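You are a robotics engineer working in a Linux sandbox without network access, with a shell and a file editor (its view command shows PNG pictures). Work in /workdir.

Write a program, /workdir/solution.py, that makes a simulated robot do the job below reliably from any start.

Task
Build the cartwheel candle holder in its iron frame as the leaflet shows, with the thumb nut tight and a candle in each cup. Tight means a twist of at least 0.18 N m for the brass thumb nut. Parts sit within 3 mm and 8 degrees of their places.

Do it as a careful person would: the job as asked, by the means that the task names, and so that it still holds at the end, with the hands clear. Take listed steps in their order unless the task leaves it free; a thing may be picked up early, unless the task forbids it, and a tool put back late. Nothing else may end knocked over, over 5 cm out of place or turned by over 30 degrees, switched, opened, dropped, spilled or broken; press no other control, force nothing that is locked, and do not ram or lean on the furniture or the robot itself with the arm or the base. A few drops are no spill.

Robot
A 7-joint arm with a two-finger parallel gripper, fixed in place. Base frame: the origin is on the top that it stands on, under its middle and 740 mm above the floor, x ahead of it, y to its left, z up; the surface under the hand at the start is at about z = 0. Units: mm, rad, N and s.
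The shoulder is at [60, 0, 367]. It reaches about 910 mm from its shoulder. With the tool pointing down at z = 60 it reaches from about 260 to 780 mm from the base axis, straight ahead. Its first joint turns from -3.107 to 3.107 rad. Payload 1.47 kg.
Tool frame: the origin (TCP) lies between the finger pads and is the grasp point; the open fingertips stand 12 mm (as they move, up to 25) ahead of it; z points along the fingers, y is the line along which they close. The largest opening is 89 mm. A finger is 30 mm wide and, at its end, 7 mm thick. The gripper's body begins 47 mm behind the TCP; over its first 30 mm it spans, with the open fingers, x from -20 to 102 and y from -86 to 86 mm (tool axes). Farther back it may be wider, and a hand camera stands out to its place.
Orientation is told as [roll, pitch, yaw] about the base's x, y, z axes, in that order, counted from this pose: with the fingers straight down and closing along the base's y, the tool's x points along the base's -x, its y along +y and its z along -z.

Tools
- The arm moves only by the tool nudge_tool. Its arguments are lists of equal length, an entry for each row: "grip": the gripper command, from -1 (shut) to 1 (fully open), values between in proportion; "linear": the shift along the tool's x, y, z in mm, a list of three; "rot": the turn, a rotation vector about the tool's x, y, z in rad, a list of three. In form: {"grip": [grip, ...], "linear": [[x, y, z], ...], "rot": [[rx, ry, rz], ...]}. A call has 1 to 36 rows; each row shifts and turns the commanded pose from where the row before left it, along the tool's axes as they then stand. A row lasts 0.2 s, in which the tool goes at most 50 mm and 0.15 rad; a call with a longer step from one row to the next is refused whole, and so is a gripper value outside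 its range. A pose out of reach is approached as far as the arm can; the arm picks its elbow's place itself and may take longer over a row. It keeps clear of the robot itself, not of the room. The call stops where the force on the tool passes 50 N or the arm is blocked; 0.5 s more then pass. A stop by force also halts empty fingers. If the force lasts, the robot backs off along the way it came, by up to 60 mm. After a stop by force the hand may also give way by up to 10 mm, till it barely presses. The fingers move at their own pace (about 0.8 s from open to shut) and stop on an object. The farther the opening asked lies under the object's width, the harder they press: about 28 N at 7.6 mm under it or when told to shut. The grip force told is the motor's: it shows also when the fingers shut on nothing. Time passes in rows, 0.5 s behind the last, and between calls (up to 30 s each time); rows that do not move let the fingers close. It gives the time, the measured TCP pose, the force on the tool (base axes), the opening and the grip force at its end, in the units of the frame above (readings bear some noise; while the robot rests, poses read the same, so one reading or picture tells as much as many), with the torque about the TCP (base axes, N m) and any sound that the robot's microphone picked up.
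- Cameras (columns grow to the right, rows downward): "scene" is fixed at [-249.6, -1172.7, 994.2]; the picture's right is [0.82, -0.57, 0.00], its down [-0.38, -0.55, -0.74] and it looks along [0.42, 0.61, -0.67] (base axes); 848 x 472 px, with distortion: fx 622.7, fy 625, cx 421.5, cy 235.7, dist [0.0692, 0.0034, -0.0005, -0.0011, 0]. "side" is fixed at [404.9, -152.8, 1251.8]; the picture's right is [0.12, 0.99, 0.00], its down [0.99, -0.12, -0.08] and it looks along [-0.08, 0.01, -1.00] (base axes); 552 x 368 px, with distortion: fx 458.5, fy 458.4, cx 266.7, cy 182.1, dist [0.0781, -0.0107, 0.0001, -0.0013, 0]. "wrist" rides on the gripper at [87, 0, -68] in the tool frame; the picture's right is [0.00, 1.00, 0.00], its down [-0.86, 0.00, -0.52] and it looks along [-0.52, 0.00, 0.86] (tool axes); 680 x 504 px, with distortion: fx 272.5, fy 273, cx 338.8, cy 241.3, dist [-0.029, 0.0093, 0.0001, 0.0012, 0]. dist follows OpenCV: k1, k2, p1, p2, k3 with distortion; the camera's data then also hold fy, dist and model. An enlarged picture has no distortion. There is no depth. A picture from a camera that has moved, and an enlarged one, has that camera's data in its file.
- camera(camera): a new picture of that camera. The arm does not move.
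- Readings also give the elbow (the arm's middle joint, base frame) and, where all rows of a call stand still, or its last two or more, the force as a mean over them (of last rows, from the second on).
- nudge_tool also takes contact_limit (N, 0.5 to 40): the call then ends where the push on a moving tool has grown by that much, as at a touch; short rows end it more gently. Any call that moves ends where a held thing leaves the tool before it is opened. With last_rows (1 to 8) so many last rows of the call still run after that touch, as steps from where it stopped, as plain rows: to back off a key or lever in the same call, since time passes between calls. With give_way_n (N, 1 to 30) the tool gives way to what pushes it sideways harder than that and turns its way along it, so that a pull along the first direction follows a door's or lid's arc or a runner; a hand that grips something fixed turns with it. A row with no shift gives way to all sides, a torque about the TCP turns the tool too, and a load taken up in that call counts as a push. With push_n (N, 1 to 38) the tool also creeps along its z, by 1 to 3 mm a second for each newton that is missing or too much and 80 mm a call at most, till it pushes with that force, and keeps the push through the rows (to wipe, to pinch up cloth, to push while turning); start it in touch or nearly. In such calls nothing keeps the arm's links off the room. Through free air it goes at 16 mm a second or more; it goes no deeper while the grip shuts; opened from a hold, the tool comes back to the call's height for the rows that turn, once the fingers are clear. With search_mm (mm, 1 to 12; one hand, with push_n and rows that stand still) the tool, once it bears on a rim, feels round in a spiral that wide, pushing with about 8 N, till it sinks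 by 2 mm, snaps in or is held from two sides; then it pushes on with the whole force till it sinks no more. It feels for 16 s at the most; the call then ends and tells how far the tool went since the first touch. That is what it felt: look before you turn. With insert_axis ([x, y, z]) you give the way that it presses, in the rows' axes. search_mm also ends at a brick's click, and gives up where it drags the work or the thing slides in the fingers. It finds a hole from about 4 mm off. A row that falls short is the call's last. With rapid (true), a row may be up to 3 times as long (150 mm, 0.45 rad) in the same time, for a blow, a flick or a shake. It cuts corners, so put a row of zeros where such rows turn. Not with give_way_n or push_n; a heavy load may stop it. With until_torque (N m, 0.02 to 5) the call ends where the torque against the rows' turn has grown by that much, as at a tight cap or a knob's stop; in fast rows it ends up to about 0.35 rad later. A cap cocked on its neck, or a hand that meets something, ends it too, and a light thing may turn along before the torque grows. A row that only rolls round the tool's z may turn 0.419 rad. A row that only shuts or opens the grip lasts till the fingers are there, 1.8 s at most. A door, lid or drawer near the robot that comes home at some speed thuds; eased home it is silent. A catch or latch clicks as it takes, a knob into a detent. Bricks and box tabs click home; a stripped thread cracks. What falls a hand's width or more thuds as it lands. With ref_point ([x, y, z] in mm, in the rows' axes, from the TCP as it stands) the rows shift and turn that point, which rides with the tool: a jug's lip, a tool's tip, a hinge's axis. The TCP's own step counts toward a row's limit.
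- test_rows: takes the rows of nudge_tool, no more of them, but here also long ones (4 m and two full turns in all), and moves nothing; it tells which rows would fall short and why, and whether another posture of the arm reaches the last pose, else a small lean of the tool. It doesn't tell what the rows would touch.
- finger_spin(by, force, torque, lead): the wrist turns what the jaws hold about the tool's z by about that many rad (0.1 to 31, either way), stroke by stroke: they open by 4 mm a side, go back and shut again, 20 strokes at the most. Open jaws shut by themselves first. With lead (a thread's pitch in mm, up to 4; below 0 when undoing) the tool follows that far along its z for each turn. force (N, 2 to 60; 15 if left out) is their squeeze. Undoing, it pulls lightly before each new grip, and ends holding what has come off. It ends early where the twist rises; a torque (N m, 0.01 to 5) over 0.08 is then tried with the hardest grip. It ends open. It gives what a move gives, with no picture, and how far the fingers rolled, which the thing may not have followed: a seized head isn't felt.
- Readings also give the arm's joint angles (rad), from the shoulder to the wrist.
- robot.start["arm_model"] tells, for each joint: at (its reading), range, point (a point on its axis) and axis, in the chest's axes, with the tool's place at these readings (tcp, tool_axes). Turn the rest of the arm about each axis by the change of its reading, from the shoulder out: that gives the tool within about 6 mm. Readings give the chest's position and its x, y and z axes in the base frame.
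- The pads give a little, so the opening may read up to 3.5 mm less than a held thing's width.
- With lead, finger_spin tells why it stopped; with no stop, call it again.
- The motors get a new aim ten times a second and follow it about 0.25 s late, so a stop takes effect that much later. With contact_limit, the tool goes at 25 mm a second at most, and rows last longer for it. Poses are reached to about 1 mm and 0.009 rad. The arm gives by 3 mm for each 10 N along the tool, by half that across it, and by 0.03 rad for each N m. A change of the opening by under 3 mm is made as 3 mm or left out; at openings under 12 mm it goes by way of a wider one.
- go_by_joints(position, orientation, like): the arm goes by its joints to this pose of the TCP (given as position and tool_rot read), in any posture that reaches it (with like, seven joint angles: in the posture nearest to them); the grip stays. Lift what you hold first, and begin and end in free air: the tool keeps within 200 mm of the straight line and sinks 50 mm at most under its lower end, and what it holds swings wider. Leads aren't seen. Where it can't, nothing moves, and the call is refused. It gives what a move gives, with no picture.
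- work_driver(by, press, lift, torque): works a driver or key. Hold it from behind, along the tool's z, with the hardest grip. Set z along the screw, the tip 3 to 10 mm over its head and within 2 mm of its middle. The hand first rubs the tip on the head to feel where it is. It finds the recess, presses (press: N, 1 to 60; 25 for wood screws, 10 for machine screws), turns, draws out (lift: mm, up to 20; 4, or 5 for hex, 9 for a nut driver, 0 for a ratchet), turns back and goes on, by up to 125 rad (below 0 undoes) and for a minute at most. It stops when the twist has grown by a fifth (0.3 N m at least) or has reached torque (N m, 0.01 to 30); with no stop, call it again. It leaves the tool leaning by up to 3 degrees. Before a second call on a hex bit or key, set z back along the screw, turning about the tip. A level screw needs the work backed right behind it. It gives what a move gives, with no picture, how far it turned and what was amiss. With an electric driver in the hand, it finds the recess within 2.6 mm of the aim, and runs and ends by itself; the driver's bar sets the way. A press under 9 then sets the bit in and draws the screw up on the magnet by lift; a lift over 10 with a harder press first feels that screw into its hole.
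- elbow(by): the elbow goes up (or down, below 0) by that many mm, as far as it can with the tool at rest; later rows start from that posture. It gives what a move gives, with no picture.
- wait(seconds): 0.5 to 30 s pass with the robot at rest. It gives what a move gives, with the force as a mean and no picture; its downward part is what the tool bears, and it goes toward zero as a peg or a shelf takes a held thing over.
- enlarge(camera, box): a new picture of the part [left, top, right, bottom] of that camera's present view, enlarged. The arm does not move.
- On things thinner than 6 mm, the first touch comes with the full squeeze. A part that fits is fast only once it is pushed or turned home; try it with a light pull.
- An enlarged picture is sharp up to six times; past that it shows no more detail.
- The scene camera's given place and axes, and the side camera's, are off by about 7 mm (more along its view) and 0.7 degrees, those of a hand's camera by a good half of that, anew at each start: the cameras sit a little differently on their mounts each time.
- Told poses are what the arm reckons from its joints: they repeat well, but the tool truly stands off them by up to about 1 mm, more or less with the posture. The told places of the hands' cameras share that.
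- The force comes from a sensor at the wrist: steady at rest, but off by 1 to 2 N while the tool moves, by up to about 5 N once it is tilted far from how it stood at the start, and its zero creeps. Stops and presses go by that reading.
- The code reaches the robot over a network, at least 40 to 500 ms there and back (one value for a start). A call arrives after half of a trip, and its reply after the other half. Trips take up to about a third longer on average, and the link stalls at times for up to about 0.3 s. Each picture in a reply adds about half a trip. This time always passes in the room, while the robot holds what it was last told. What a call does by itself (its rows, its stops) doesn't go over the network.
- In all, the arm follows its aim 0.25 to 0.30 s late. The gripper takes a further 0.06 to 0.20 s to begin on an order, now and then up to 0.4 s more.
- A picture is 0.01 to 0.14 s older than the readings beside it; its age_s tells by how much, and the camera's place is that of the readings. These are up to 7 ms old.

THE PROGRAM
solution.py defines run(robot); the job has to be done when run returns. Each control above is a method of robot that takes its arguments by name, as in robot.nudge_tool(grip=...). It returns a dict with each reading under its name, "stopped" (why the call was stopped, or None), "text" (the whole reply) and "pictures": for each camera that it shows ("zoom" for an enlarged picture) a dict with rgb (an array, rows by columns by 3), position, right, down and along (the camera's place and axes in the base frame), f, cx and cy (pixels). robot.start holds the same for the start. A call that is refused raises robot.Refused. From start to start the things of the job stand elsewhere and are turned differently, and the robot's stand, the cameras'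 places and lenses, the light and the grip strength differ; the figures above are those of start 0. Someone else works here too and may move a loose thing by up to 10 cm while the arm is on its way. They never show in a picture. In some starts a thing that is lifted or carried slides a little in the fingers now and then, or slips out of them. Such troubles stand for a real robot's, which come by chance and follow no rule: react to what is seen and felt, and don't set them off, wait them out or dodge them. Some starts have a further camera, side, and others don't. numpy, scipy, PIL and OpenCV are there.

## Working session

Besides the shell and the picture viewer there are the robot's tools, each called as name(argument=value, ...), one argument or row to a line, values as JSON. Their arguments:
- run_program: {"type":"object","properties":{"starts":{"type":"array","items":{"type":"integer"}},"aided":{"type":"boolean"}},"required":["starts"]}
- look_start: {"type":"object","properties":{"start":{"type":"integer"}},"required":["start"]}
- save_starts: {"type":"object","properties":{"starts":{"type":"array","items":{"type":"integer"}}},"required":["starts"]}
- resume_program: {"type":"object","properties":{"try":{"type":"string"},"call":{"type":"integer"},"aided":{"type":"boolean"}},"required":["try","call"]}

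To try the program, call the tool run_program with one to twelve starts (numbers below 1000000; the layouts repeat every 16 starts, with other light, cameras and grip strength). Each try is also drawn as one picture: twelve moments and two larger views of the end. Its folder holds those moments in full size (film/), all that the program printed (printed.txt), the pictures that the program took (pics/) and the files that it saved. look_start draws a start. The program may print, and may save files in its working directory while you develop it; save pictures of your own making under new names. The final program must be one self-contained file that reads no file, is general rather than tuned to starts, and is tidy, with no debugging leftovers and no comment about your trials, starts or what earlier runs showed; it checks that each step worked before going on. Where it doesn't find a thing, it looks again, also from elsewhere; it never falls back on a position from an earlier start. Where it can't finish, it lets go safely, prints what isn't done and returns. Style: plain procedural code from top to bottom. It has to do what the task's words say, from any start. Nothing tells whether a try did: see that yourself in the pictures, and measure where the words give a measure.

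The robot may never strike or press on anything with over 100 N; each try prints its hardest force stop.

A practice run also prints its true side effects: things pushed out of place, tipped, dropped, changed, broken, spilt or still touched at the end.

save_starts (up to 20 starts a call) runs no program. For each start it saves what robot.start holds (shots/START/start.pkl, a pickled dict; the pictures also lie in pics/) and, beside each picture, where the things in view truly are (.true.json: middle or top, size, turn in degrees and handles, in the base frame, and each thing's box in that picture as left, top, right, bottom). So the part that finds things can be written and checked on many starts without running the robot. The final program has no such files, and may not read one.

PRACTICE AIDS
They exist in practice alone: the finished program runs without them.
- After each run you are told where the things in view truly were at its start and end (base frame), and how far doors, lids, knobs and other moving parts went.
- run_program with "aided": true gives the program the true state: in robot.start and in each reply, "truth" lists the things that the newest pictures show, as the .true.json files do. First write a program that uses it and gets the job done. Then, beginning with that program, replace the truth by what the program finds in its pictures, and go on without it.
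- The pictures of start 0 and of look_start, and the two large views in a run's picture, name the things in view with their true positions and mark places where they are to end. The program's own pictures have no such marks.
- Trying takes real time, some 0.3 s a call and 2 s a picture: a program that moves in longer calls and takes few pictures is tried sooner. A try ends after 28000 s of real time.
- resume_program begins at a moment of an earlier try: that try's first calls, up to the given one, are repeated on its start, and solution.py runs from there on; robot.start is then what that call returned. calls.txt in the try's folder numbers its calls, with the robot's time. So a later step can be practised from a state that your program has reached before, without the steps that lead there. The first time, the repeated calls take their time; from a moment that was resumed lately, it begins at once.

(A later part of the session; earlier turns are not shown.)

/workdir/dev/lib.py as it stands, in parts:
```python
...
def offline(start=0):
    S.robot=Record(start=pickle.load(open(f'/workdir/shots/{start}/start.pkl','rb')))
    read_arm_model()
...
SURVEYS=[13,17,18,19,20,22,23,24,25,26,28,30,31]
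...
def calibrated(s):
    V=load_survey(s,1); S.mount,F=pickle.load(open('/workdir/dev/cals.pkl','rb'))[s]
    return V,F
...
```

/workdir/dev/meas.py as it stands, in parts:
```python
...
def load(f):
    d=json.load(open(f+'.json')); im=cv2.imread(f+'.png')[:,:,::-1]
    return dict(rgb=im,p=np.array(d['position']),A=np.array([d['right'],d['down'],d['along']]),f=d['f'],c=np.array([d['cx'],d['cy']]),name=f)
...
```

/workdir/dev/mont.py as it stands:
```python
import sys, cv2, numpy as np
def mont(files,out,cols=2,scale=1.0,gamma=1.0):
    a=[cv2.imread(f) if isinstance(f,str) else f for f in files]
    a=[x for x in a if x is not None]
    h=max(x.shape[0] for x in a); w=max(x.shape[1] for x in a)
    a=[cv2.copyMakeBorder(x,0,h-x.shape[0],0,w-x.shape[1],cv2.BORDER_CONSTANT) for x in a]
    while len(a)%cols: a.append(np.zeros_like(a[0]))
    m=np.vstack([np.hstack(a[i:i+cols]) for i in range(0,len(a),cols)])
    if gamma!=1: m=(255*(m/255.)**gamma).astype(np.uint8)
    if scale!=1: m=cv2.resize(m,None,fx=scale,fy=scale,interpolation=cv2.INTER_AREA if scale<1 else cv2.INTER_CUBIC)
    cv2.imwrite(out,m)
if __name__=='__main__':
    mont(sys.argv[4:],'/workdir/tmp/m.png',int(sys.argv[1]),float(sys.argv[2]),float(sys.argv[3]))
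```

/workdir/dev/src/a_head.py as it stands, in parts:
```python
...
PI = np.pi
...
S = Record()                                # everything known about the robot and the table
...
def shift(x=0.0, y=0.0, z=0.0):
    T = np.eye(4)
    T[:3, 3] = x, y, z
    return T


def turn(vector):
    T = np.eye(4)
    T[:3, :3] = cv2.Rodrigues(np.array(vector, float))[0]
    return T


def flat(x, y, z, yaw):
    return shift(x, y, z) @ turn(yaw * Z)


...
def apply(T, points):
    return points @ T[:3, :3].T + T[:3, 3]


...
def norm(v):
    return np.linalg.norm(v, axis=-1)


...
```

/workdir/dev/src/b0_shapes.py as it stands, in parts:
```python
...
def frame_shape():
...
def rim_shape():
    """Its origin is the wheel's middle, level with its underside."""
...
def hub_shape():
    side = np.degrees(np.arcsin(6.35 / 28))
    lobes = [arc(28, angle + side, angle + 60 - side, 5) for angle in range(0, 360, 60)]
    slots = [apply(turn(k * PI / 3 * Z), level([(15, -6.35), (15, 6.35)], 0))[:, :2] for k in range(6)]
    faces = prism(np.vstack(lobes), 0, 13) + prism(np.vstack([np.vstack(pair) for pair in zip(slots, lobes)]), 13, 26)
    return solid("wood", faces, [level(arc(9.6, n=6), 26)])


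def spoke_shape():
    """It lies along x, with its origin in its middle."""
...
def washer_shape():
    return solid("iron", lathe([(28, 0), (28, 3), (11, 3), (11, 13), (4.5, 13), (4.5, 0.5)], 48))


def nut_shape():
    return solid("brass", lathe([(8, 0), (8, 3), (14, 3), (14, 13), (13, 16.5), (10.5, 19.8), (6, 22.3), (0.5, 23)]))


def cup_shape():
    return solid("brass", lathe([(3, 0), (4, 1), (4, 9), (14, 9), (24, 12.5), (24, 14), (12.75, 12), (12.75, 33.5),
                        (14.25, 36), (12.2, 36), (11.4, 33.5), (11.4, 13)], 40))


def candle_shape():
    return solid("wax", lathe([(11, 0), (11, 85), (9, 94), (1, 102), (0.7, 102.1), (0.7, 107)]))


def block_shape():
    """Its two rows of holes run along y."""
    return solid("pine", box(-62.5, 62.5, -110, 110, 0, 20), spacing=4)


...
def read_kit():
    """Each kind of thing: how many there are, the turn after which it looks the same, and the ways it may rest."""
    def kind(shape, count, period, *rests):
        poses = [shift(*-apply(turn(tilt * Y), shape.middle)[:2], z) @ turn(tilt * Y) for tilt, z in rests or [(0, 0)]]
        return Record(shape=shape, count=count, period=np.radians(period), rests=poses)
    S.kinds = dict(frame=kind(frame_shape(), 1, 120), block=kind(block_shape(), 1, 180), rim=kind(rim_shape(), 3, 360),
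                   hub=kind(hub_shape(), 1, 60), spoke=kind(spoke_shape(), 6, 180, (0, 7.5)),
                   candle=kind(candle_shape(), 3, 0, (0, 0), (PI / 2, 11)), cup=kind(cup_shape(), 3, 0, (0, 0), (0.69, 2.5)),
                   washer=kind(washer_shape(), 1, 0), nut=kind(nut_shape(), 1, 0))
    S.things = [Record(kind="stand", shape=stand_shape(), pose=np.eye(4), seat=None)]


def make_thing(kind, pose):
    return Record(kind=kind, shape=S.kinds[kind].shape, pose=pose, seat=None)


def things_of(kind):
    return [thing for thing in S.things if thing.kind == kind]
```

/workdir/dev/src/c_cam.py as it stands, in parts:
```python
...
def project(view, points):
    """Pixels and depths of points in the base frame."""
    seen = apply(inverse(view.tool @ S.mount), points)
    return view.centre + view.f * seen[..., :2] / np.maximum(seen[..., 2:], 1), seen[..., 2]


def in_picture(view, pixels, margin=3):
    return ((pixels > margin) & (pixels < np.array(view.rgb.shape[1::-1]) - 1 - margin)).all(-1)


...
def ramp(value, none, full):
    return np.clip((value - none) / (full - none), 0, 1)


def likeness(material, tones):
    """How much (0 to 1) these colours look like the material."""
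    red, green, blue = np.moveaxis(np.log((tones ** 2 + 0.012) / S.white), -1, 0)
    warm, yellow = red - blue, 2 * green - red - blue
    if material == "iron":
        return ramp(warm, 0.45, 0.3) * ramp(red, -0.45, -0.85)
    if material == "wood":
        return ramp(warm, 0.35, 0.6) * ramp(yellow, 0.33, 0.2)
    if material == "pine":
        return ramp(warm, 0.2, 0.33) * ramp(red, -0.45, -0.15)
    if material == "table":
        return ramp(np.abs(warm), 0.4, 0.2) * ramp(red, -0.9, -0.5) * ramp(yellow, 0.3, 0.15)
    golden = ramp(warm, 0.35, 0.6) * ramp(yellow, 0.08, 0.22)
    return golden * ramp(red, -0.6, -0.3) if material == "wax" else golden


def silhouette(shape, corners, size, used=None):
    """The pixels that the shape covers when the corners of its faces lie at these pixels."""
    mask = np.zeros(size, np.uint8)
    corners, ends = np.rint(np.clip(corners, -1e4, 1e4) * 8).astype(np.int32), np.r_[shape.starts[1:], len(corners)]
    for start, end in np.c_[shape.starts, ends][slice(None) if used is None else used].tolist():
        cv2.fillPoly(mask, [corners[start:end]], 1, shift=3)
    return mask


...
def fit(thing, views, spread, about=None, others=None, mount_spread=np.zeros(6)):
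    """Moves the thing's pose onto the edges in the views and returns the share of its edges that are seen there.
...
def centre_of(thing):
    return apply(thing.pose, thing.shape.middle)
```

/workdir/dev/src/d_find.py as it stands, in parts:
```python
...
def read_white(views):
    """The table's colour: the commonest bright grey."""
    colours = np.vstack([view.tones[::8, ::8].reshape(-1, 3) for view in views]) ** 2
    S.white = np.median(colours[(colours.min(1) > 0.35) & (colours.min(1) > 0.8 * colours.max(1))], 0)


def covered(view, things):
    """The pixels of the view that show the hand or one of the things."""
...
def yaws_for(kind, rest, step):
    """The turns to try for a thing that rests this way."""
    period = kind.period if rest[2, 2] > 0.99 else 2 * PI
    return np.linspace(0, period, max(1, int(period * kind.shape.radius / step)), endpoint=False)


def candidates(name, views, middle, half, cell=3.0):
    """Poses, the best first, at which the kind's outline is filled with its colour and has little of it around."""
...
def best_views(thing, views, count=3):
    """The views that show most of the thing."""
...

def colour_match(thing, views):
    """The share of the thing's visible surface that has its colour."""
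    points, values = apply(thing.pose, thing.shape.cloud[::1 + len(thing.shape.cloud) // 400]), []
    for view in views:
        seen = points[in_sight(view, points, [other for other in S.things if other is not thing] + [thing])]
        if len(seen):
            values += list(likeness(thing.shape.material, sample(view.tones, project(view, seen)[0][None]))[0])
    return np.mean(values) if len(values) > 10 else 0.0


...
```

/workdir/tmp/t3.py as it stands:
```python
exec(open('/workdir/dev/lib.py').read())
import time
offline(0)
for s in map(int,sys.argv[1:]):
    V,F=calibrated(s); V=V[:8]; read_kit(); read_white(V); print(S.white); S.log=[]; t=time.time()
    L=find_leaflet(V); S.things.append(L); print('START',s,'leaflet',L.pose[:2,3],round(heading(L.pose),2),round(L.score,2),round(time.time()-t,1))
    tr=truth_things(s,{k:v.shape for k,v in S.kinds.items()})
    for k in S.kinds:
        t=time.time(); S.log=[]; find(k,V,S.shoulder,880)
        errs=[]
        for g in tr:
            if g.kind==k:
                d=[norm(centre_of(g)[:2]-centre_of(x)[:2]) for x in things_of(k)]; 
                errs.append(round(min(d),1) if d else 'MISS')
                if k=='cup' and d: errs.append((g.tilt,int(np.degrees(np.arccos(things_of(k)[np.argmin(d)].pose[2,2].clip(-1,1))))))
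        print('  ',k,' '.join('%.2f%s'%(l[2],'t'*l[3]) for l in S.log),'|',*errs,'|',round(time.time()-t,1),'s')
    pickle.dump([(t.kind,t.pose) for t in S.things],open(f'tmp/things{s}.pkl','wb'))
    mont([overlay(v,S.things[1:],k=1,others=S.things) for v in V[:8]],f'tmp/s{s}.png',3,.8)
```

View /workdir/tmp/m.png

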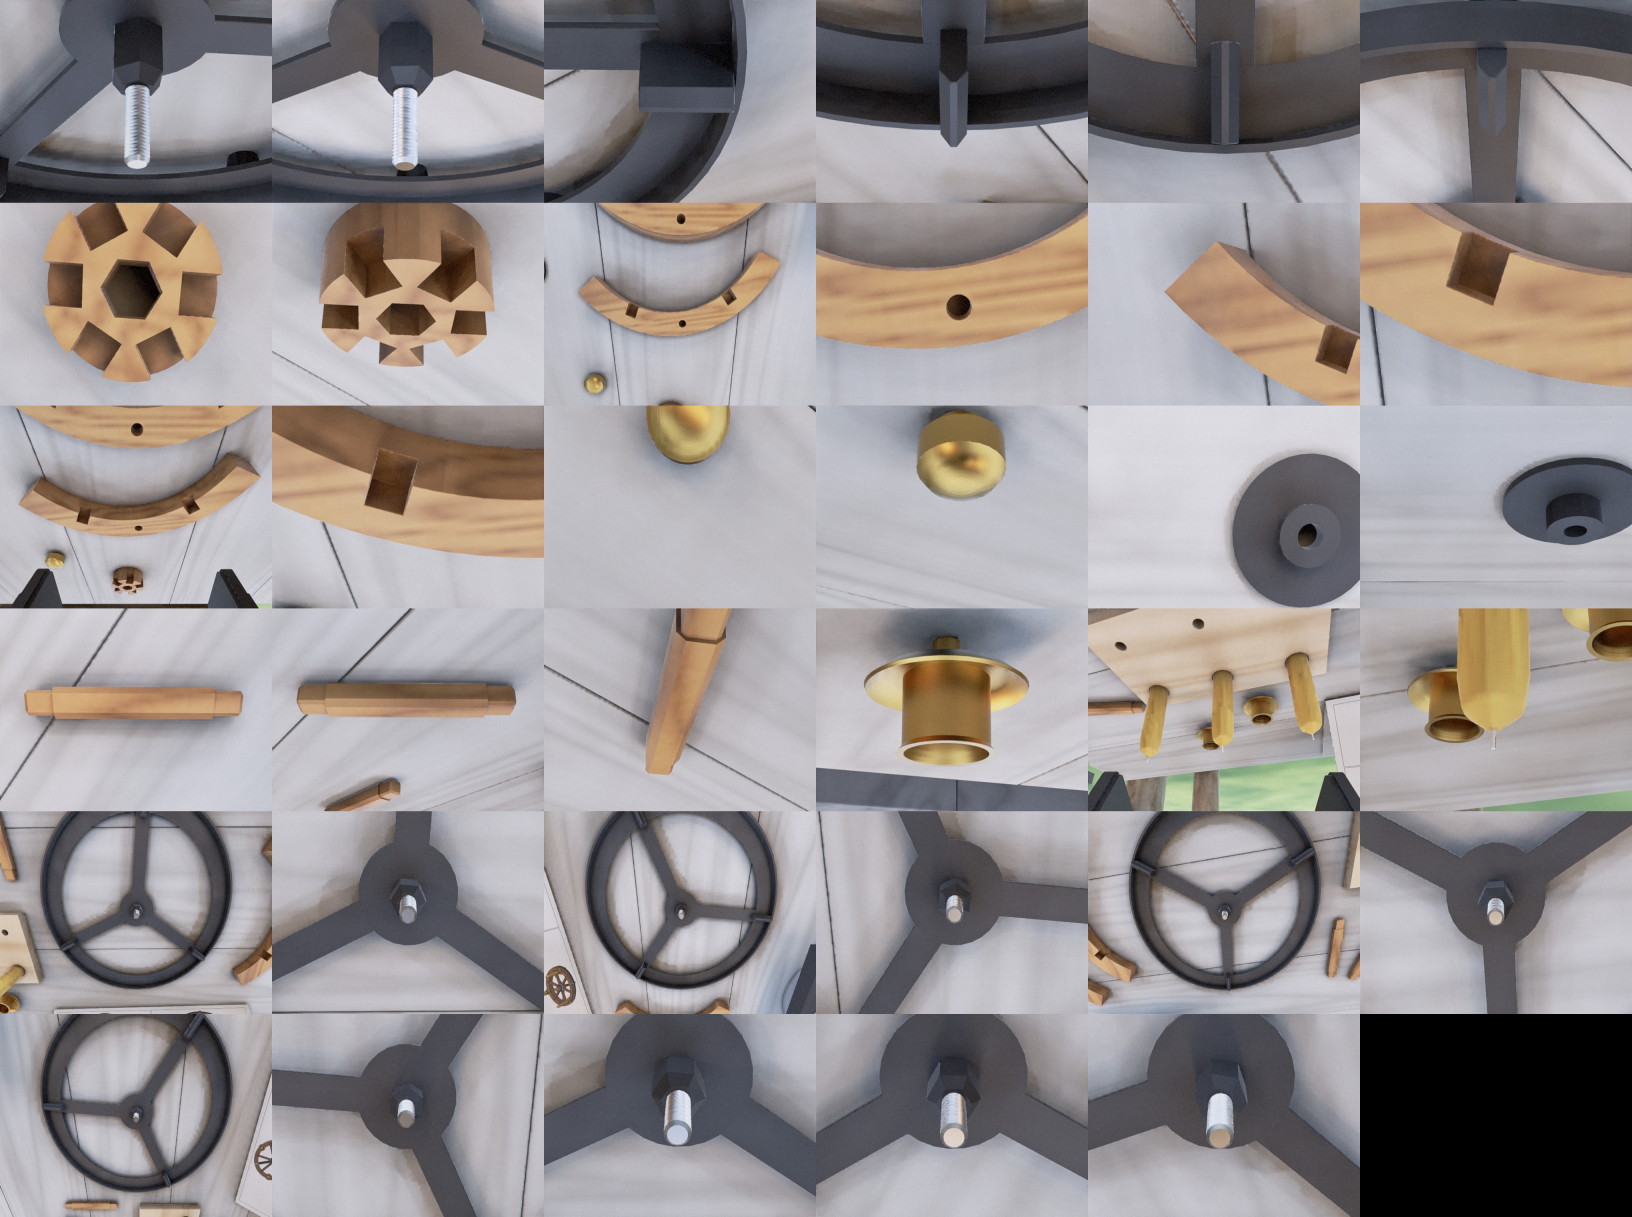

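```bash
cd /workdir && cat > tmp/t4.py <<'E'
exec(open('/workdir/dev/lib.py').read())
offline(0)
data={}
for s in SURVEYS:
    V,F=calibrated(s); V=V[:8]; read_kit(); read_white(V)
    for k,p in pickle.load(open(f'tmp/things{s}.pkl','rb'))[2:]: S.things.append(make_thing(k,p))
    for v in V:
        red, green, blue = np.moveaxis(np.log((v.tones ** 2 + 0.012) / S.white), -1, 0)
        f=np.dstack([red,red-blue,2*green-red-blue])
        for t in S.things[1:]:
            px,d=project(v,apply(t.pose,t.shape.tails))
            if not in_picture(v,px).all() or d.min()<0: continue
            m=cv2.erode(silhouette(t.shape,px,red.shape),np.ones((4,4)))>0
            m&=covered(v,[o for o in S.things if o is not t and o.kind!='block'])==0
            data.setdefault(t.kind,{}).setdefault(s,[]).append(f[m])
for k,d in data.items():
    a=np.vstack([np.vstack(x) for x in d.values()])
    print(k,*[n+' '+str(np.percentile(a[:,i],[2,10,50,90,98])) for i,n in enumerate(('red','warm','yellow'))])
    print('     medians warm',np.array([np.median(np.vstack(x)[:,1]) for x in d.values()]),'yellow',np.array([np.median(np.vstack(x)[:,2]) for x in d.values()]))
E
python3 tmp/t4.py
```

```text
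spoke red [-0.86 -0.54 -0.19  0.02  0.11] warm [0.6  0.71 0.82 0.9  0.97] yellow [-0.03  0.    0.06  0.1   0.13]
     medians warm [0.8  0.84 0.83 0.82 0.8  0.8  0.82 0.8  0.84 0.81 0.82 0.81 0.81] yellow [0.05 0.06 0.06 0.07 0.05 0.06 0.06 0.06 0.06 0.05 0.06 0.05 0.06]
block red [-0.41 -0.09  0.08  0.18  0.21] warm [0.31 0.35 0.42 0.5  0.54] yellow [0.04 0.06 0.08 0.09 0.1 ]
     medians warm [0.44 0.43 0.42 0.39 0.42 0.39 0.42 0.43 0.4  0.42 0.44 0.42 0.43] yellow [0.08 0.07 0.07 0.08 0.07 0.09 0.08 0.08 0.08 0.08 0.07 0.07 0.08]
candle red [-0.82 -0.51 -0.05  0.17  0.23] warm [0.5  0.66 0.95 1.07 1.14] yellow [0.06 0.18 0.43 0.53 0.56]
     medians warm [0.93 0.94 0.97 0.95 0.96 0.92 0.96 0.93 0.96 0.92 0.98 0.96 0.94] yellow [0.41 0.42 0.44 0.46 0.43 0.43 0.44 0.43 0.45 0.41 0.44 0.44 0.43]
cup red [-1.49 -1.22 -0.79 -0.34 -0.01] warm [0.69 0.99 1.69 2.3  2.56] yellow [0.14 0.34 0.59 0.89 1.14]
     medians warm [1.53 1.67 1.79 1.63 1.69 1.74 1.6  1.73 1.73 1.6  1.65 1.7  1.78] yellow [0.57 0.6  0.62 0.59 0.56 0.61 0.56 0.59 0.61 0.58 0.58 0.6  0.61]
frame red [-2.58 -2.18 -1.43 -1.15 -1.05] warm [-0.27 -0.15  0.02  0.15  0.26] yellow [-0.16 -0.11 -0.06 -0.02  0.02]
     medians warm [-0.01  0.02  0.03  0.02  0.05  0.    0.04  0.01  0.   -0.02  0.03  0.03  0.03] yellow [-0.05 -0.05 -0.06 -0.07 -0.06 -0.06 -0.07 -0.06 -0.07 -0.07 -0.08 -0.06 -0.07]
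rim red [-1.31 -0.72  0.03  0.18  0.25] warm [0.52 0.7  0.81 0.9  1.33] yellow [-0.02  0.02  0.09  0.15  0.23]
     medians warm [0.78 0.82 0.84 0.82 0.81 0.8  0.81 0.81 0.83 0.81 0.81 0.8  0.83] yellow [0.08 0.08 0.09 0.11 0.07 0.12 0.07 0.09 0.1  0.11 0.07 0.09 0.09]
hub red [-2.15 -1.37 -0.32  0.08  0.17] warm [0.45 0.68 0.84 1.37 1.82] yellow [-0.1   0.    0.07  0.23  0.48]
     medians warm [0.8  0.86 0.87 0.83 0.83 0.81 0.83 0.82 0.84 0.83 0.85 0.82 0.86] yellow [0.06 0.07 0.09 0.1  0.06 0.11 0.06 0.06 0.07 0.1  0.07 0.05 0.06]
nut red [-0.96 -0.63 -0.13  0.21  0.39] warm [0.43 0.7  0.88 1.23 1.41] yellow [0.15 0.33 0.44 0.51 0.6 ]
     medians warm [0.82 0.88 0.89 0.94 0.84 0.89 0.88 0.87 0.88 0.87 0.89 0.86] yellow [0.42 0.44 0.44 0.44 0.43 0.47 0.45 0.45 0.46 0.44 0.45 0.45]
washer red [-2.13 -1.55 -1.22 -0.99 -0.9 ] warm [-0.2  -0.14  0.02  0.1   0.16] yellow [-0.13 -0.1  -0.06 -0.03 -0.01]
     medians warm [ 0.02  0.01  0.02  0.02  0.03  0.01  0.06 -0.06 -0.   -0.07  0.03  0.06  0.06] yellow [-0.05 -0.05 -0.06 -0.07 -0.07 -0.06 -0.07 -0.06 -0.07 -0.07 -0.07 -0.06 -0.07]
```

```bash
cd /workdir && python3 - <<'E'
p='dev/src/c_cam.py'; s=open(p).read()
a=s.index('    if material == "iron":'); b=s.index('def silhouette')
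s=s[:a]+'''    if material == "iron":
        return ramp(warm, 0.45, 0.3) * ramp(red, -0.5, -0.9)
    if material == "table":
        return ramp(np.abs(warm), 0.35, 0.2) * ramp(red, -0.9, -0.5) * ramp(yellow, 0.3, 0.15)
    if material == "pine":
        return ramp(warm, 0.2, 0.32) * ramp(warm, 0.68, 0.55) * ramp(red, -0.8, -0.4)
    golden = ramp(yellow / np.maximum(warm, 0.4), 0.17, 0.3)
    return ramp(warm, 0.42, 0.62) * dict(wood=1 - golden, brass=golden, wax=golden * ramp(warm, 1.6, 1.25))[material]


'''+s[b:]
open(p,'w').write(s)
p='dev/src/d_find.py'; s=open(p).read()
a=s.index('def colour_match'); 
s=s[:a]+'''def presence(thing, views):
    """How well (0 to 1) the thing's outline in the views is filled with its colour, with none of it around."""
    others = [other for other in S.things if other is not thing and (other.kind != "block" or thing.kind == "block")]
    sums = np.full(5, 1e-9)
    for view in views:
        pixels, depth = project(view, apply(thing.pose, thing.shape.tails))
        if depth.min() < 20 or not in_picture(view, pixels).any():
            continue
        width = 2 * int(6 * view.f / depth.mean()) + 1
        inside = silhouette(thing.shape, pixels, view.rgb.shape[:2])
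        around = cv2.dilate(inside, np.ones((width, width))) > inside
        clear = covered(view, others) == 0
        filled, spilled = (likeness(thing.shape.material, view.tones[clear & (mask > 0)]) for mask in (inside, around))
        sums += filled.sum(), len(filled), spilled.sum(), len(spilled), inside.sum()
    return sums[0] / max(sums[1], 0.6 * sums[4]) * (1 - sums[2] / sums[3]) ** 2


def settle(name, pose, views):
    """The thing of this kind that fits the views best near the pose, in any of the ways that it may rest."""
    kind, poses = S.kinds[name], [pose]
    views = best_views(make_thing(name, pose), views)
    x, y, _ = apply(pose, kind.shape.middle)
    if name == "hub":
        poses += [pose @ turn(angle * Z) for angle in (-PI / 9, PI / 9)]
    if name == "cup":
        poses = [flat(x, y, 0, yaw) @ rest for rest in kind.rests for yaw in yaws_for(kind, rest, 20)]
        poses += [seat for seat in block_seats(name) if norm(seat[:2, 3] - (x, y)) < 25]
    tries = [make_thing(name, pose) for pose in poses]
    for thing in tries:
        spin = 0 if thing.pose[2, 2] > 0.99 and not kind.period else min(0.2, 6 / kind.shape.radius)
        thing.score = fit(thing, views, [4, 4, 0, 0, 0, spin]) ** 0.25 * presence(thing, views)
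        if thing.score < 0.1:
            break
    return max(tries, key=lambda thing: thing.score)


def block_seats(name):
    """Where the block holds candles and cups."""
    z = dict(candle=5, cup=11).get(name)
    return [block.pose @ shift(x, y, z) for block in things_of("block") for x in (-35, 35) for y in (-80, 0, 80) if z]


def find(name, views, middle, half):
    """Adds the things of this kind that the views show and that are not known yet."""
    wanted = S.kinds[name].count
    if len(things_of(name)) >= wanted:
        return
    poses = (block_seats(name) if name == "candle" else []) + candidates(name, views, middle, half)
    for thing in sorted((settle(name, pose, views) for pose in poses), key=lambda thing: -thing.score):
        still = min(thing.score, presence(thing, best_views(thing, views)))
        S.log.append((name, centre_of(thing), thing.score, still < thing.score))  #dbg
        if still > 0.42 and len(things_of(name)) < wanted:
            S.things.append(thing)


'''
open(p,'w').write(s)
p='dev/src/b0_shapes.py'; s=open(p).read()
s=s.replace("return Record(kind=kind, shape=S.kinds[kind].shape, pose=pose, seat=None)","return Record(kind=kind, shape=S.kinds[kind].shape, pose=pose, seat=None, score=0.0)")
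open(p,'w').write(s)
E
export OMP_NUM_THREADS=1 OPENBLAS_NUM_THREADS=1
(python3 tmp/t3.py 13 17 18 19 20 22 23 > tmp/a.txt 2>&1 &  python3 tmp/t3.py 24 25 26 28 30 31 > tmp/b.txt 2>&1; wait); cat tmp/a.txt tmp/b.txt | grep -v '^\[' | sort -s -k1,1 | cut -c1-150
```

```text
                                         ~~~^~~~~
                                         ~~~^~~~~
                 ~~~~~~~~^^^^^^^^^^^^^^^^^^^^^^^^^^^^^^^^^^^^^^^^^
                 ~~~~~~~~^^^^^^^^^^^^^^^^^^^^^^^^^^^^^^^^^^^^^^^^^
    print('  ',k,' '.join('%.2f%s'%(l[2],'t'*l[3]) for l in S.log),'|',*errs,'|',round(time.time()-t,1),'s')
    print('  ',k,' '.join('%.2f%s'%(l[2],'t'*l[3]) for l in S.log),'|',*errs,'|',round(time.time()-t,1),'s')
    print('  ',k,' '.join('%.2f%s'%(l[2],'t'*l[3]) for l in S.log),'|',*errs,'|',round(time.time()-t,1),'s')
    print('  ',k,' '.join('%.2f%s'%(l[2],'t'*l[3]) for l in S.log),'|',*errs,'|',round(time.time()-t,1),'s')
  File "/workdir/tmp/t3.py", line 16, in <module>
  File "/workdir/tmp/t3.py", line 16, in <genexpr>
  File "/workdir/tmp/t3.py", line 16, in <module>
  File "/workdir/tmp/t3.py", line 16, in <genexpr>
START 13 leaflet [475.42 270.08] 0.8 0.72 1.0
START 24 leaflet [341.87 341.9 ] 0.72 0.78 1.1
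Traceback (most recent call last):
Traceback (most recent call last):
TypeError: can't multiply sequence by non-int of type 'numpy.bool'
TypeError: can't multiply sequence by non-int of type 'numpy.bool'
```

```bash
cd /workdir && sed -i "s/'t'\*l\[3\]/'t'*int(l[3])/" tmp/t3.py
export OMP_NUM_THREADS=1 OPENBLAS_NUM_THREADS=1
(python3 tmp/t3.py 13 17 18 19 20 22 23 > tmp/a.txt 2>&1 &  python3 tmp/t3.py 24 25 26 28 30 31 > tmp/b.txt 2>&1; wait); cat tmp/a.txt tmp/b.txt | grep -v '^\[' | grep -v START | sort -s -k1,1 | cut -c1-150 | sed 's/ 0\.[01][0-9]t\?//g'
```

```text
   block 0.65 0.20t | | 2.7 s
   block 0.64 0.42t | | 3.6 s
   block 0.73 | | 4.2 s
   block 0.74 | | 4.2 s
   block 0.64 0.22t | | 4.0 s
   block 0.68 0.22t | | 4.0 s
   block 0.67 0.20t 0.20t 0.20t 0.20t | | 4.4 s
   block 0.71 0.23t | | 3.0 s
   block 0.66 | | 3.1 s
   block 0.64 0.23t | | 4.9 s
   block 0.66 0.49t | | 3.9 s
   block 0.69 | | 4.0 s
   block 0.68 0.32t 0.25t | | 3.9 s
   candle 0.75 0.72t 0.67 0.66 0.64t 0.60t 0.36 | 1.5 0.5 1.9 | 3.7 s
   candle 0.79 0.76t 0.69 0.68 0.66 0.64t 0.62 | 1.1 80.7 1.0 | 4.0 s
   candle 0.76 0.74 0.73 0.66t 0.64t 0.61t 0.35 | 1.6 1.6 2.2 | 4.4 s
   candle 0.76 0.74t 0.71 0.71 0.68t 0.64t 0.30 | 1.6 2.0 4.7 | 3.9 s
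   candle 0.72 0.71 0.68 0.61t 0.61t 0.60t 0.30 | 1.0 0.9 1.9 | 4.2 s
   candle 0.76 0.74t 0.71 0.70 0.62 0.61t 0.53 | 1.4 78.8 3.6 | 3.8 s
   candle 0.73 0.72 0.70 0.68t 0.65t 0.63t 0.25 | 2.0 2.1 2.3 | 3.8 s
   candle 0.72 0.71 0.70 0.69t 0.67t 0.67 0.59 | 2.8 79.6 3.8 | 3.1 s
   candle 0.71 0.69 0.68 0.65t 0.60t 0.59t 0.34 | 0.5 0.6 0.9 | 4.6 s
   candle 0.72 0.70t 0.68 0.63 0.59t 0.55t 0.55 | 0.8 1.0 2.2 | 3.8 s
   candle 0.76 0.72 0.72 0.66t 0.66t 0.66t 0.33 0.29 0.20t | 1.2 0.9 1.1 | 4.2 s
   candle 0.72 0.71 0.69 0.65t 0.62t 0.62t 0.34 | 0.7 0.8 1.9 | 4.4 s
   candle 0.73 0.71t 0.71 0.69 0.65t 0.65t 0.24 | 2.7 3.4 5.1 | 3.9 s
   cup 0.78 0.76 0.66 0.26 0.26 0.26 0.25 0.24 | 1.0 (0, 0) 1.8 (39, 39) 3.4 (0, 39) | 7.5 s
   cup 0.78 0.71 0.69 0.33 | 2.6 (0, 0) 1.5 (0, 0) 3.6 (0, 39) | 9.3 s
   cup 0.80 0.78 0.64 0.26 0.26 0.26 0.26 0.25 | 1.4 (0, 0) 1.3 (0, 0) 2.8 (39, 39) | 13.0 s
   cup 0.81 0.77 0.66 0.27 0.27 0.27 0.27 0.27 | 1.8 (0, 0) 2.0 (40, 39) 2.1 (0, 39) | 16.1 s
   cup 0.71 0.67 0.67 0.26 0.26 0.26 0.26 0.26 | 1.6 (0, 0) 1.5 (0, 0) 1.0 (0, 0) | 15.6 s
   cup 0.79 0.78 0.77 0.27 | 2.8 (0, 0) 1.9 (0, 0) 1.6 (0, 0) | 6.9 s
   cup 0.76 0.69 0.68 0.25 0.25 0.24 0.24 0.24 | 2.2 (39, 39) 2.0 (0, 0) 3.2 (0, 0) | 16.4 s
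   cup 0.85 0.75 0.71 0.23 | 4.1 (0, 0) 3.4 (0, 0) 3.5 (0, 0) | 7.6 s
   cup 0.79 0.76 0.68 0.25 0.25 0.25 0.25 0.25 | 2.4 (0, 39) 0.1 (0, 0) 1.6 (0, 0) | 13.2 s
   cup 0.83 0.70 0.66 0.26 0.26 0.26 0.25 0.25 | 0.9 (0, 0) 1.0 (0, 0) 0.3 (0, 0) | 10.0 s
   cup 0.85 0.72 0.61 0.26 0.25 0.25 0.25 0.25 | 1.0 (0, 0) 0.8 (0, 0) 1.3 (39, 39) | 15.8 s
   cup 0.79 0.70 0.68 0.29 0.29 0.29 0.29 0.24 | 0.5 (0, 0) 1.6 (39, 39) 1.4 (0, 0) | 15.8 s
   cup 0.74 0.74 0.64 0.26 0.26 0.21 0.21 0.21 | 3.1 (0, 0) 4.0 (0, 0) 2.8 (0, 0) | 17.1 s
   frame 0.27 | MISS | 3.0 s
   frame 0.28 | MISS | 4.3 s
   frame 0.23 | MISS | 4.8 s
   frame 0.35 | MISS | 4.0 s
   frame 0.30 | MISS | 4.1 s
   frame | MISS | 4.0 s
   frame 0.30 | MISS | 3.8 s
   frame 0.20 | MISS | 3.9 s
   frame 0.23 | MISS | 3.9 s
   frame | MISS | 5.2 s
   frame 0.22 | MISS | 4.6 s
   frame 0.31 | MISS | 4.4 s
   frame 0.26 | MISS | 3.9 s
   hub 0.79 | 2.2 | 1.8 s
   hub 0.81 | 2.1 | 2.0 s
   hub 0.78 | 1.4 | 2.3 s
   hub 0.71 | 0.7 | 2.1 s
   hub 0.77 | 1.3 | 1.9 s
   hub 0.73 | 2.8 | 1.8 s
   hub 0.77 | 2.0 | 2.0 s
   hub 0.80 | 1.3 | 1.8 s
   hub 0.79 | 1.8 | 2.1 s
   hub 0.75 | 1.1 | 1.5 s
   hub 0.75 | 0.9 | 2.2 s
   hub 0.79 | 0.1 | 2.0 s
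   hub 0.80 | 2.1 | 1.9 s
   nut 0.71 | | 1.0 s
   nut | | 1.4 s
   nut 0.77 | | 1.4 s
   nut 0.78 | | 1.5 s
   nut 0.77 | | 1.4 s
   nut | | 1.4 s
   nut 0.74 | | 1.3 s
   nut | | 1.3 s
   nut 0.75 | | 1.5 s
   nut 0.72 | | 1.3 s
   nut 0.74 | | 1.4 s
   nut 0.70 | | 1.5 s
   nut 0.65 | | 1.4 s
   rim 0.80 0.79 0.79 0.20t | 3.2 3.2 3.2 | 6.1 s
   rim 0.81 0.78 0.72 0.46t 0.21t 0.20t 0.20t | 1.9 2.7 2.9 | 7.1 s
   rim 0.84 0.81 0.81 0.28t 0.23t | 1.7 1.6 1.5 | 8.7 s
   rim 0.76 0.75 0.70 0.47t 0.22 0.20t | 0.2 0.3 0.3 | 7.2 s
   rim 0.83 0.82 0.80 0.25t 0.24 | 1.9 2.0 2.4 | 7.1 s
   rim 0.71 0.68 0.67 0.21 | 2.6 2.6 2.5 | 7.4 s
   rim 0.84 0.84 0.80 0.44t | 1.3 0.5 2.1 | 6.6 s
   rim 0.82 0.82 0.80 0.22 | 1.9 1.9 1.3 | 6.7 s
   rim 0.80 0.80 0.60 0.32t 0.21 | 32.5 0.4 0.2 | 7.0 s
   rim 0.76 0.74 0.69 | 2.1 2.1 1.9 | 7.4 s
   rim 0.87 0.84 0.82 0.44t 0.21 | 1.3 2.9 0.4 | 6.7 s
   rim 0.83 0.81 0.78 0.43t 0.23t 0.22 0.20t | 1.9 2.2 1.0 | 7.3 s
   rim 0.80 0.76 0.73 0.42t 0.22t 0.21t | 2.3 2.4 2.7 | 7.3 s
   spoke 0.79 0.75 0.68 0.68 0.67 0.65 | 0.6 1.0 1.9 0.9 0.5 | 2.9 s
   spoke 0.80 0.78 0.76 0.76 0.75 0.74 0.43 | 1.6 2.3 2.3 2.3 2.4 | 3.1 s
   spoke 0.83 0.82 0.79 0.78 0.77 0.74 | 0.6 1.0 1.7 1.5 1.0 | 3.3 s
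   spoke 0.79 0.79 0.76 0.76 0.76 0.71 0.22 | 2.3 1.1 1.9 1.6 1.6 | 2.9 s
   spoke 0.80 0.75 0.75 0.74 0.73 0.71 | 1.7 1.5 0.7 1.2 1.0 | 3.1 s
   spoke 0.76 0.73 0.72 0.72 0.71 0.69 0.22 | 0.8 1.2 0.7 1.9 0.9 | 3.0 s
   spoke 0.76 0.75 0.75 0.72 0.71 0.69 | 3.0 2.1 2.0 3.4 2.5 | 2.6 s
   spoke 0.80 0.76 0.76 0.75 0.74 0.66 | 4.5 4.2 5.0 4.1 4.7 | 2.2 s
   spoke 0.80 0.78 0.74 0.74 0.73 0.72 | 0.3 1.7 1.0 1.3 1.0 | 4.5 s
   spoke 0.77 0.75 0.71 0.70 0.68 0.64 0.23 | 0.5 1.1 0.9 0.3 0.7 | 3.3 s
   spoke 0.80 0.79 0.78 0.78 0.78 0.78 | 0.9 0.3 1.5 0.7 1.3 | 3.1 s
   spoke 0.79 0.78 0.75 0.75 0.73 0.67 0.41t | 0.6 0.9 0.7 0.9 1.2 | 3.1 s
   spoke 0.79 0.78 0.76 0.76 0.71 0.69 0.48 | 1.7 2.4 1.7 3.0 3.4 | 2.9 s
   washer 0.90 | | 2.2 s
   washer 0.91 | | 3.2 s
   washer 0.93 | | 3.1 s
   washer 0.93 | | 3.1 s
   washer 0.91 | | 2.9 s
   washer 0.81 | | 2.8 s
   washer 0.88 | | 2.6 s
   washer 0.95 | | 2.3 s
   washer 0.91 | | 2.9 s
   washer 0.91 | | 3.0 s
   washer 0.89 | | 2.5 s
   washer 0.88 | | 3.0 s
   washer 0.89 | | 2.9 s
```

```bash
cd /workdir && python3 - <<'E'
p='dev/src/c_cam.py'; s=open(p).read()
s=s.replace("ramp(red, -0.5, -0.9)\n","ramp(red, -0.7, -1.1)\n")
open(p,'w').write(s)
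p='dev/src/d_find.py'; s=open(p).read()
a=s.index('def find(name'); 
s=s[:a]+'''def find(name, views, middle, half):
    """Adds the things of this kind that the views show and that are not known yet."""
    def wanted():
        return len(things_of(name)) < S.kinds[name].count

    def accept(poses):
        for thing in sorted((settle(name, pose, views) for pose in poses), key=lambda thing: -thing.score):
            S.log.append((name, centre_of(thing), thing.score, False))  #dbg
            if wanted() and min(thing.score, presence(thing, best_views(thing, views))) > 0.5:
                S.things.append(thing)
    if wanted():
        accept(block_seats(name))
    if wanted():
        accept(candidates(name, views, middle, half))


'''
s=s.replace('''        poses += [seat for seat in block_seats(name) if norm(seat[:2, 3] - (x, y)) < 25]
''','')
s=s.replace('''    if name == "cup":
''','''    if name == "rim":
        poses += [pose @ turn(angle * Z) for angle in (-0.2, 0.2)]
    if name == "cup" and pose[2, 3] < 5:
''')
s=s.replace("        if thing.score < 0.1:","        if thing.score < 0.2:")
s=s.replace("(1 - sums[2] / sums[3]) ** 2",'(1 - sums[2] / sums[3]) ** (1 if thing.kind == "frame" else 2)')
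open(p,'w').write(s)
p='dev/src/b0_shapes.py'; s=open(p).read()
a=s.index('    S.kinds = dict('); b=s.index('    S.things = [')
s=s[:a]+'''    S.kinds = dict(frame=kind(frame_shape(), 1, 120), block=kind(block_shape(), 1, 180), rim=kind(rim_shape(), 3, 360),
                   hub=kind(hub_shape(), 1, 60), spoke=kind(spoke_shape(), 6, 180, (0, 7.5)),
                   candle=kind(candle_shape(), 3, 0, (0, 0), (PI / 2, 11)), nut=kind(nut_shape(), 1, 0),
                   cup=kind(cup_shape(), 3, 0, (0, 0), (0.69, 2.5)), washer=kind(washer_shape(), 1, 0))
'''+s[b:]
open(p,'w').write(s)
E
export OMP_NUM_THREADS=1 OPENBLAS_NUM_THREADS=1
(python3 tmp/t3.py 13 17 18 19 20 22 23 > tmp/a.txt 2>&1 &  python3 tmp/t3.py 24 25 26 28 30 31 > tmp/b.txt 2>&1; wait); cat tmp/a.txt tmp/b.txt | grep -E 'frame|candle|nut|rim|washer|Error' | sort -s -k1,1 | cut -c1-150 | sed 's/ 0\.[0-3][0-9]t\?//g; s/| [0-9.]* s//' | paste - - -
```

```text
   candle 0.72 0.67 0.66 | 1.5 0.5 0.9 	   candle 0.76 0.69 0.66 | 1.1 1.3 1.5 	   candle 0.76 0.74 0.73 | 1.6 1.6 2.2 
   candle 0.74 0.71 0.71 | 1.6 2.0 2.1 	   candle 0.72 0.71 0.68 | 1.0 0.9 1.9 	   candle 0.74 0.70 0.62 | 1.4 1.9 2.9 
   candle 0.73 0.72 0.70 | 2.0 2.1 2.3 	   candle 0.72 0.71 0.67 | 2.8 3.2 3.8 	   candle 0.71 0.69 0.68 | 0.5 0.6 0.9 
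   candle 0.70 0.68 0.63 | 0.8 1.0 1.1 	   candle 0.76 0.72 0.72 | 1.2 0.9 1.1 	   candle 0.72 0.71 0.69 | 0.7 0.8 1.9 
   candle 0.71 0.71 0.69 | 2.7 3.4 3.6 	   frame 0.64 | 0.8 	   frame 0.64 | 1.3 
   frame 0.61 | 1.3 	   frame 0.70 | 1.0 	   frame 0.66 | 0.8 
   frame 0.54 | 1.0 	   frame 0.65 | 2.1 	   frame 0.60 | 2.4 
   frame 0.63 | 0.7 	   frame 0.52 | 0.8 	   frame 0.60 | 0.5 
   frame 0.66 | 0.7 	   frame 0.63 | 1.8 	   nut 0.71 | 
   nut 0.78 | 	   nut 0.77 | 	   nut 0.78 | 
   nut 0.77 | 	   nut 0.71 | 	   nut 0.74 | 
   nut 0.79 | 	   nut 0.75 | 	   nut 0.72 | 
   nut 0.74 | 	   nut 0.70 | 	   nut 0.65 | 
   rim 0.80 0.79 0.79 | 3.2 3.2 3.2 	   rim 0.81 0.78 0.72 0.51 | 1.9 2.7 2.9 	   rim 0.84 0.81 0.81 | 1.7 1.6 1.5 
   rim 0.76 0.75 0.70 0.47 | 0.2 0.3 0.3 	   rim 0.83 0.82 0.80 | 1.9 2.0 2.4 	   rim 0.71 0.68 0.67 | 2.6 2.6 2.5 
   rim 0.84 0.84 0.80 0.47 | 1.3 0.5 2.1 	   rim 0.82 0.82 0.80 | 1.9 1.9 1.3 	   rim 0.80 0.80 0.71 | 9.9 0.4 0.2 
   rim 0.76 0.74 0.69 | 2.1 2.1 1.9 	   rim 0.87 0.84 0.82 0.46 | 1.3 2.9 0.4 	   rim 0.83 0.81 0.78 0.48 | 1.9 2.2 1.0 
   rim 0.80 0.76 0.73 0.43 | 2.3 2.4 2.7 	   washer 0.69 | 	   washer 0.82 | 
   washer 0.81 | 	   washer 0.85 | 	   washer 0.84 | 
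   washer 0.77 | 	   washer 0.81 | 	   washer 0.92 | 
   washer 0.88 | 	   washer 0.86 | 	   washer 0.77 | 
   washer 0.69 | 	   washer 0.75 | 	
```

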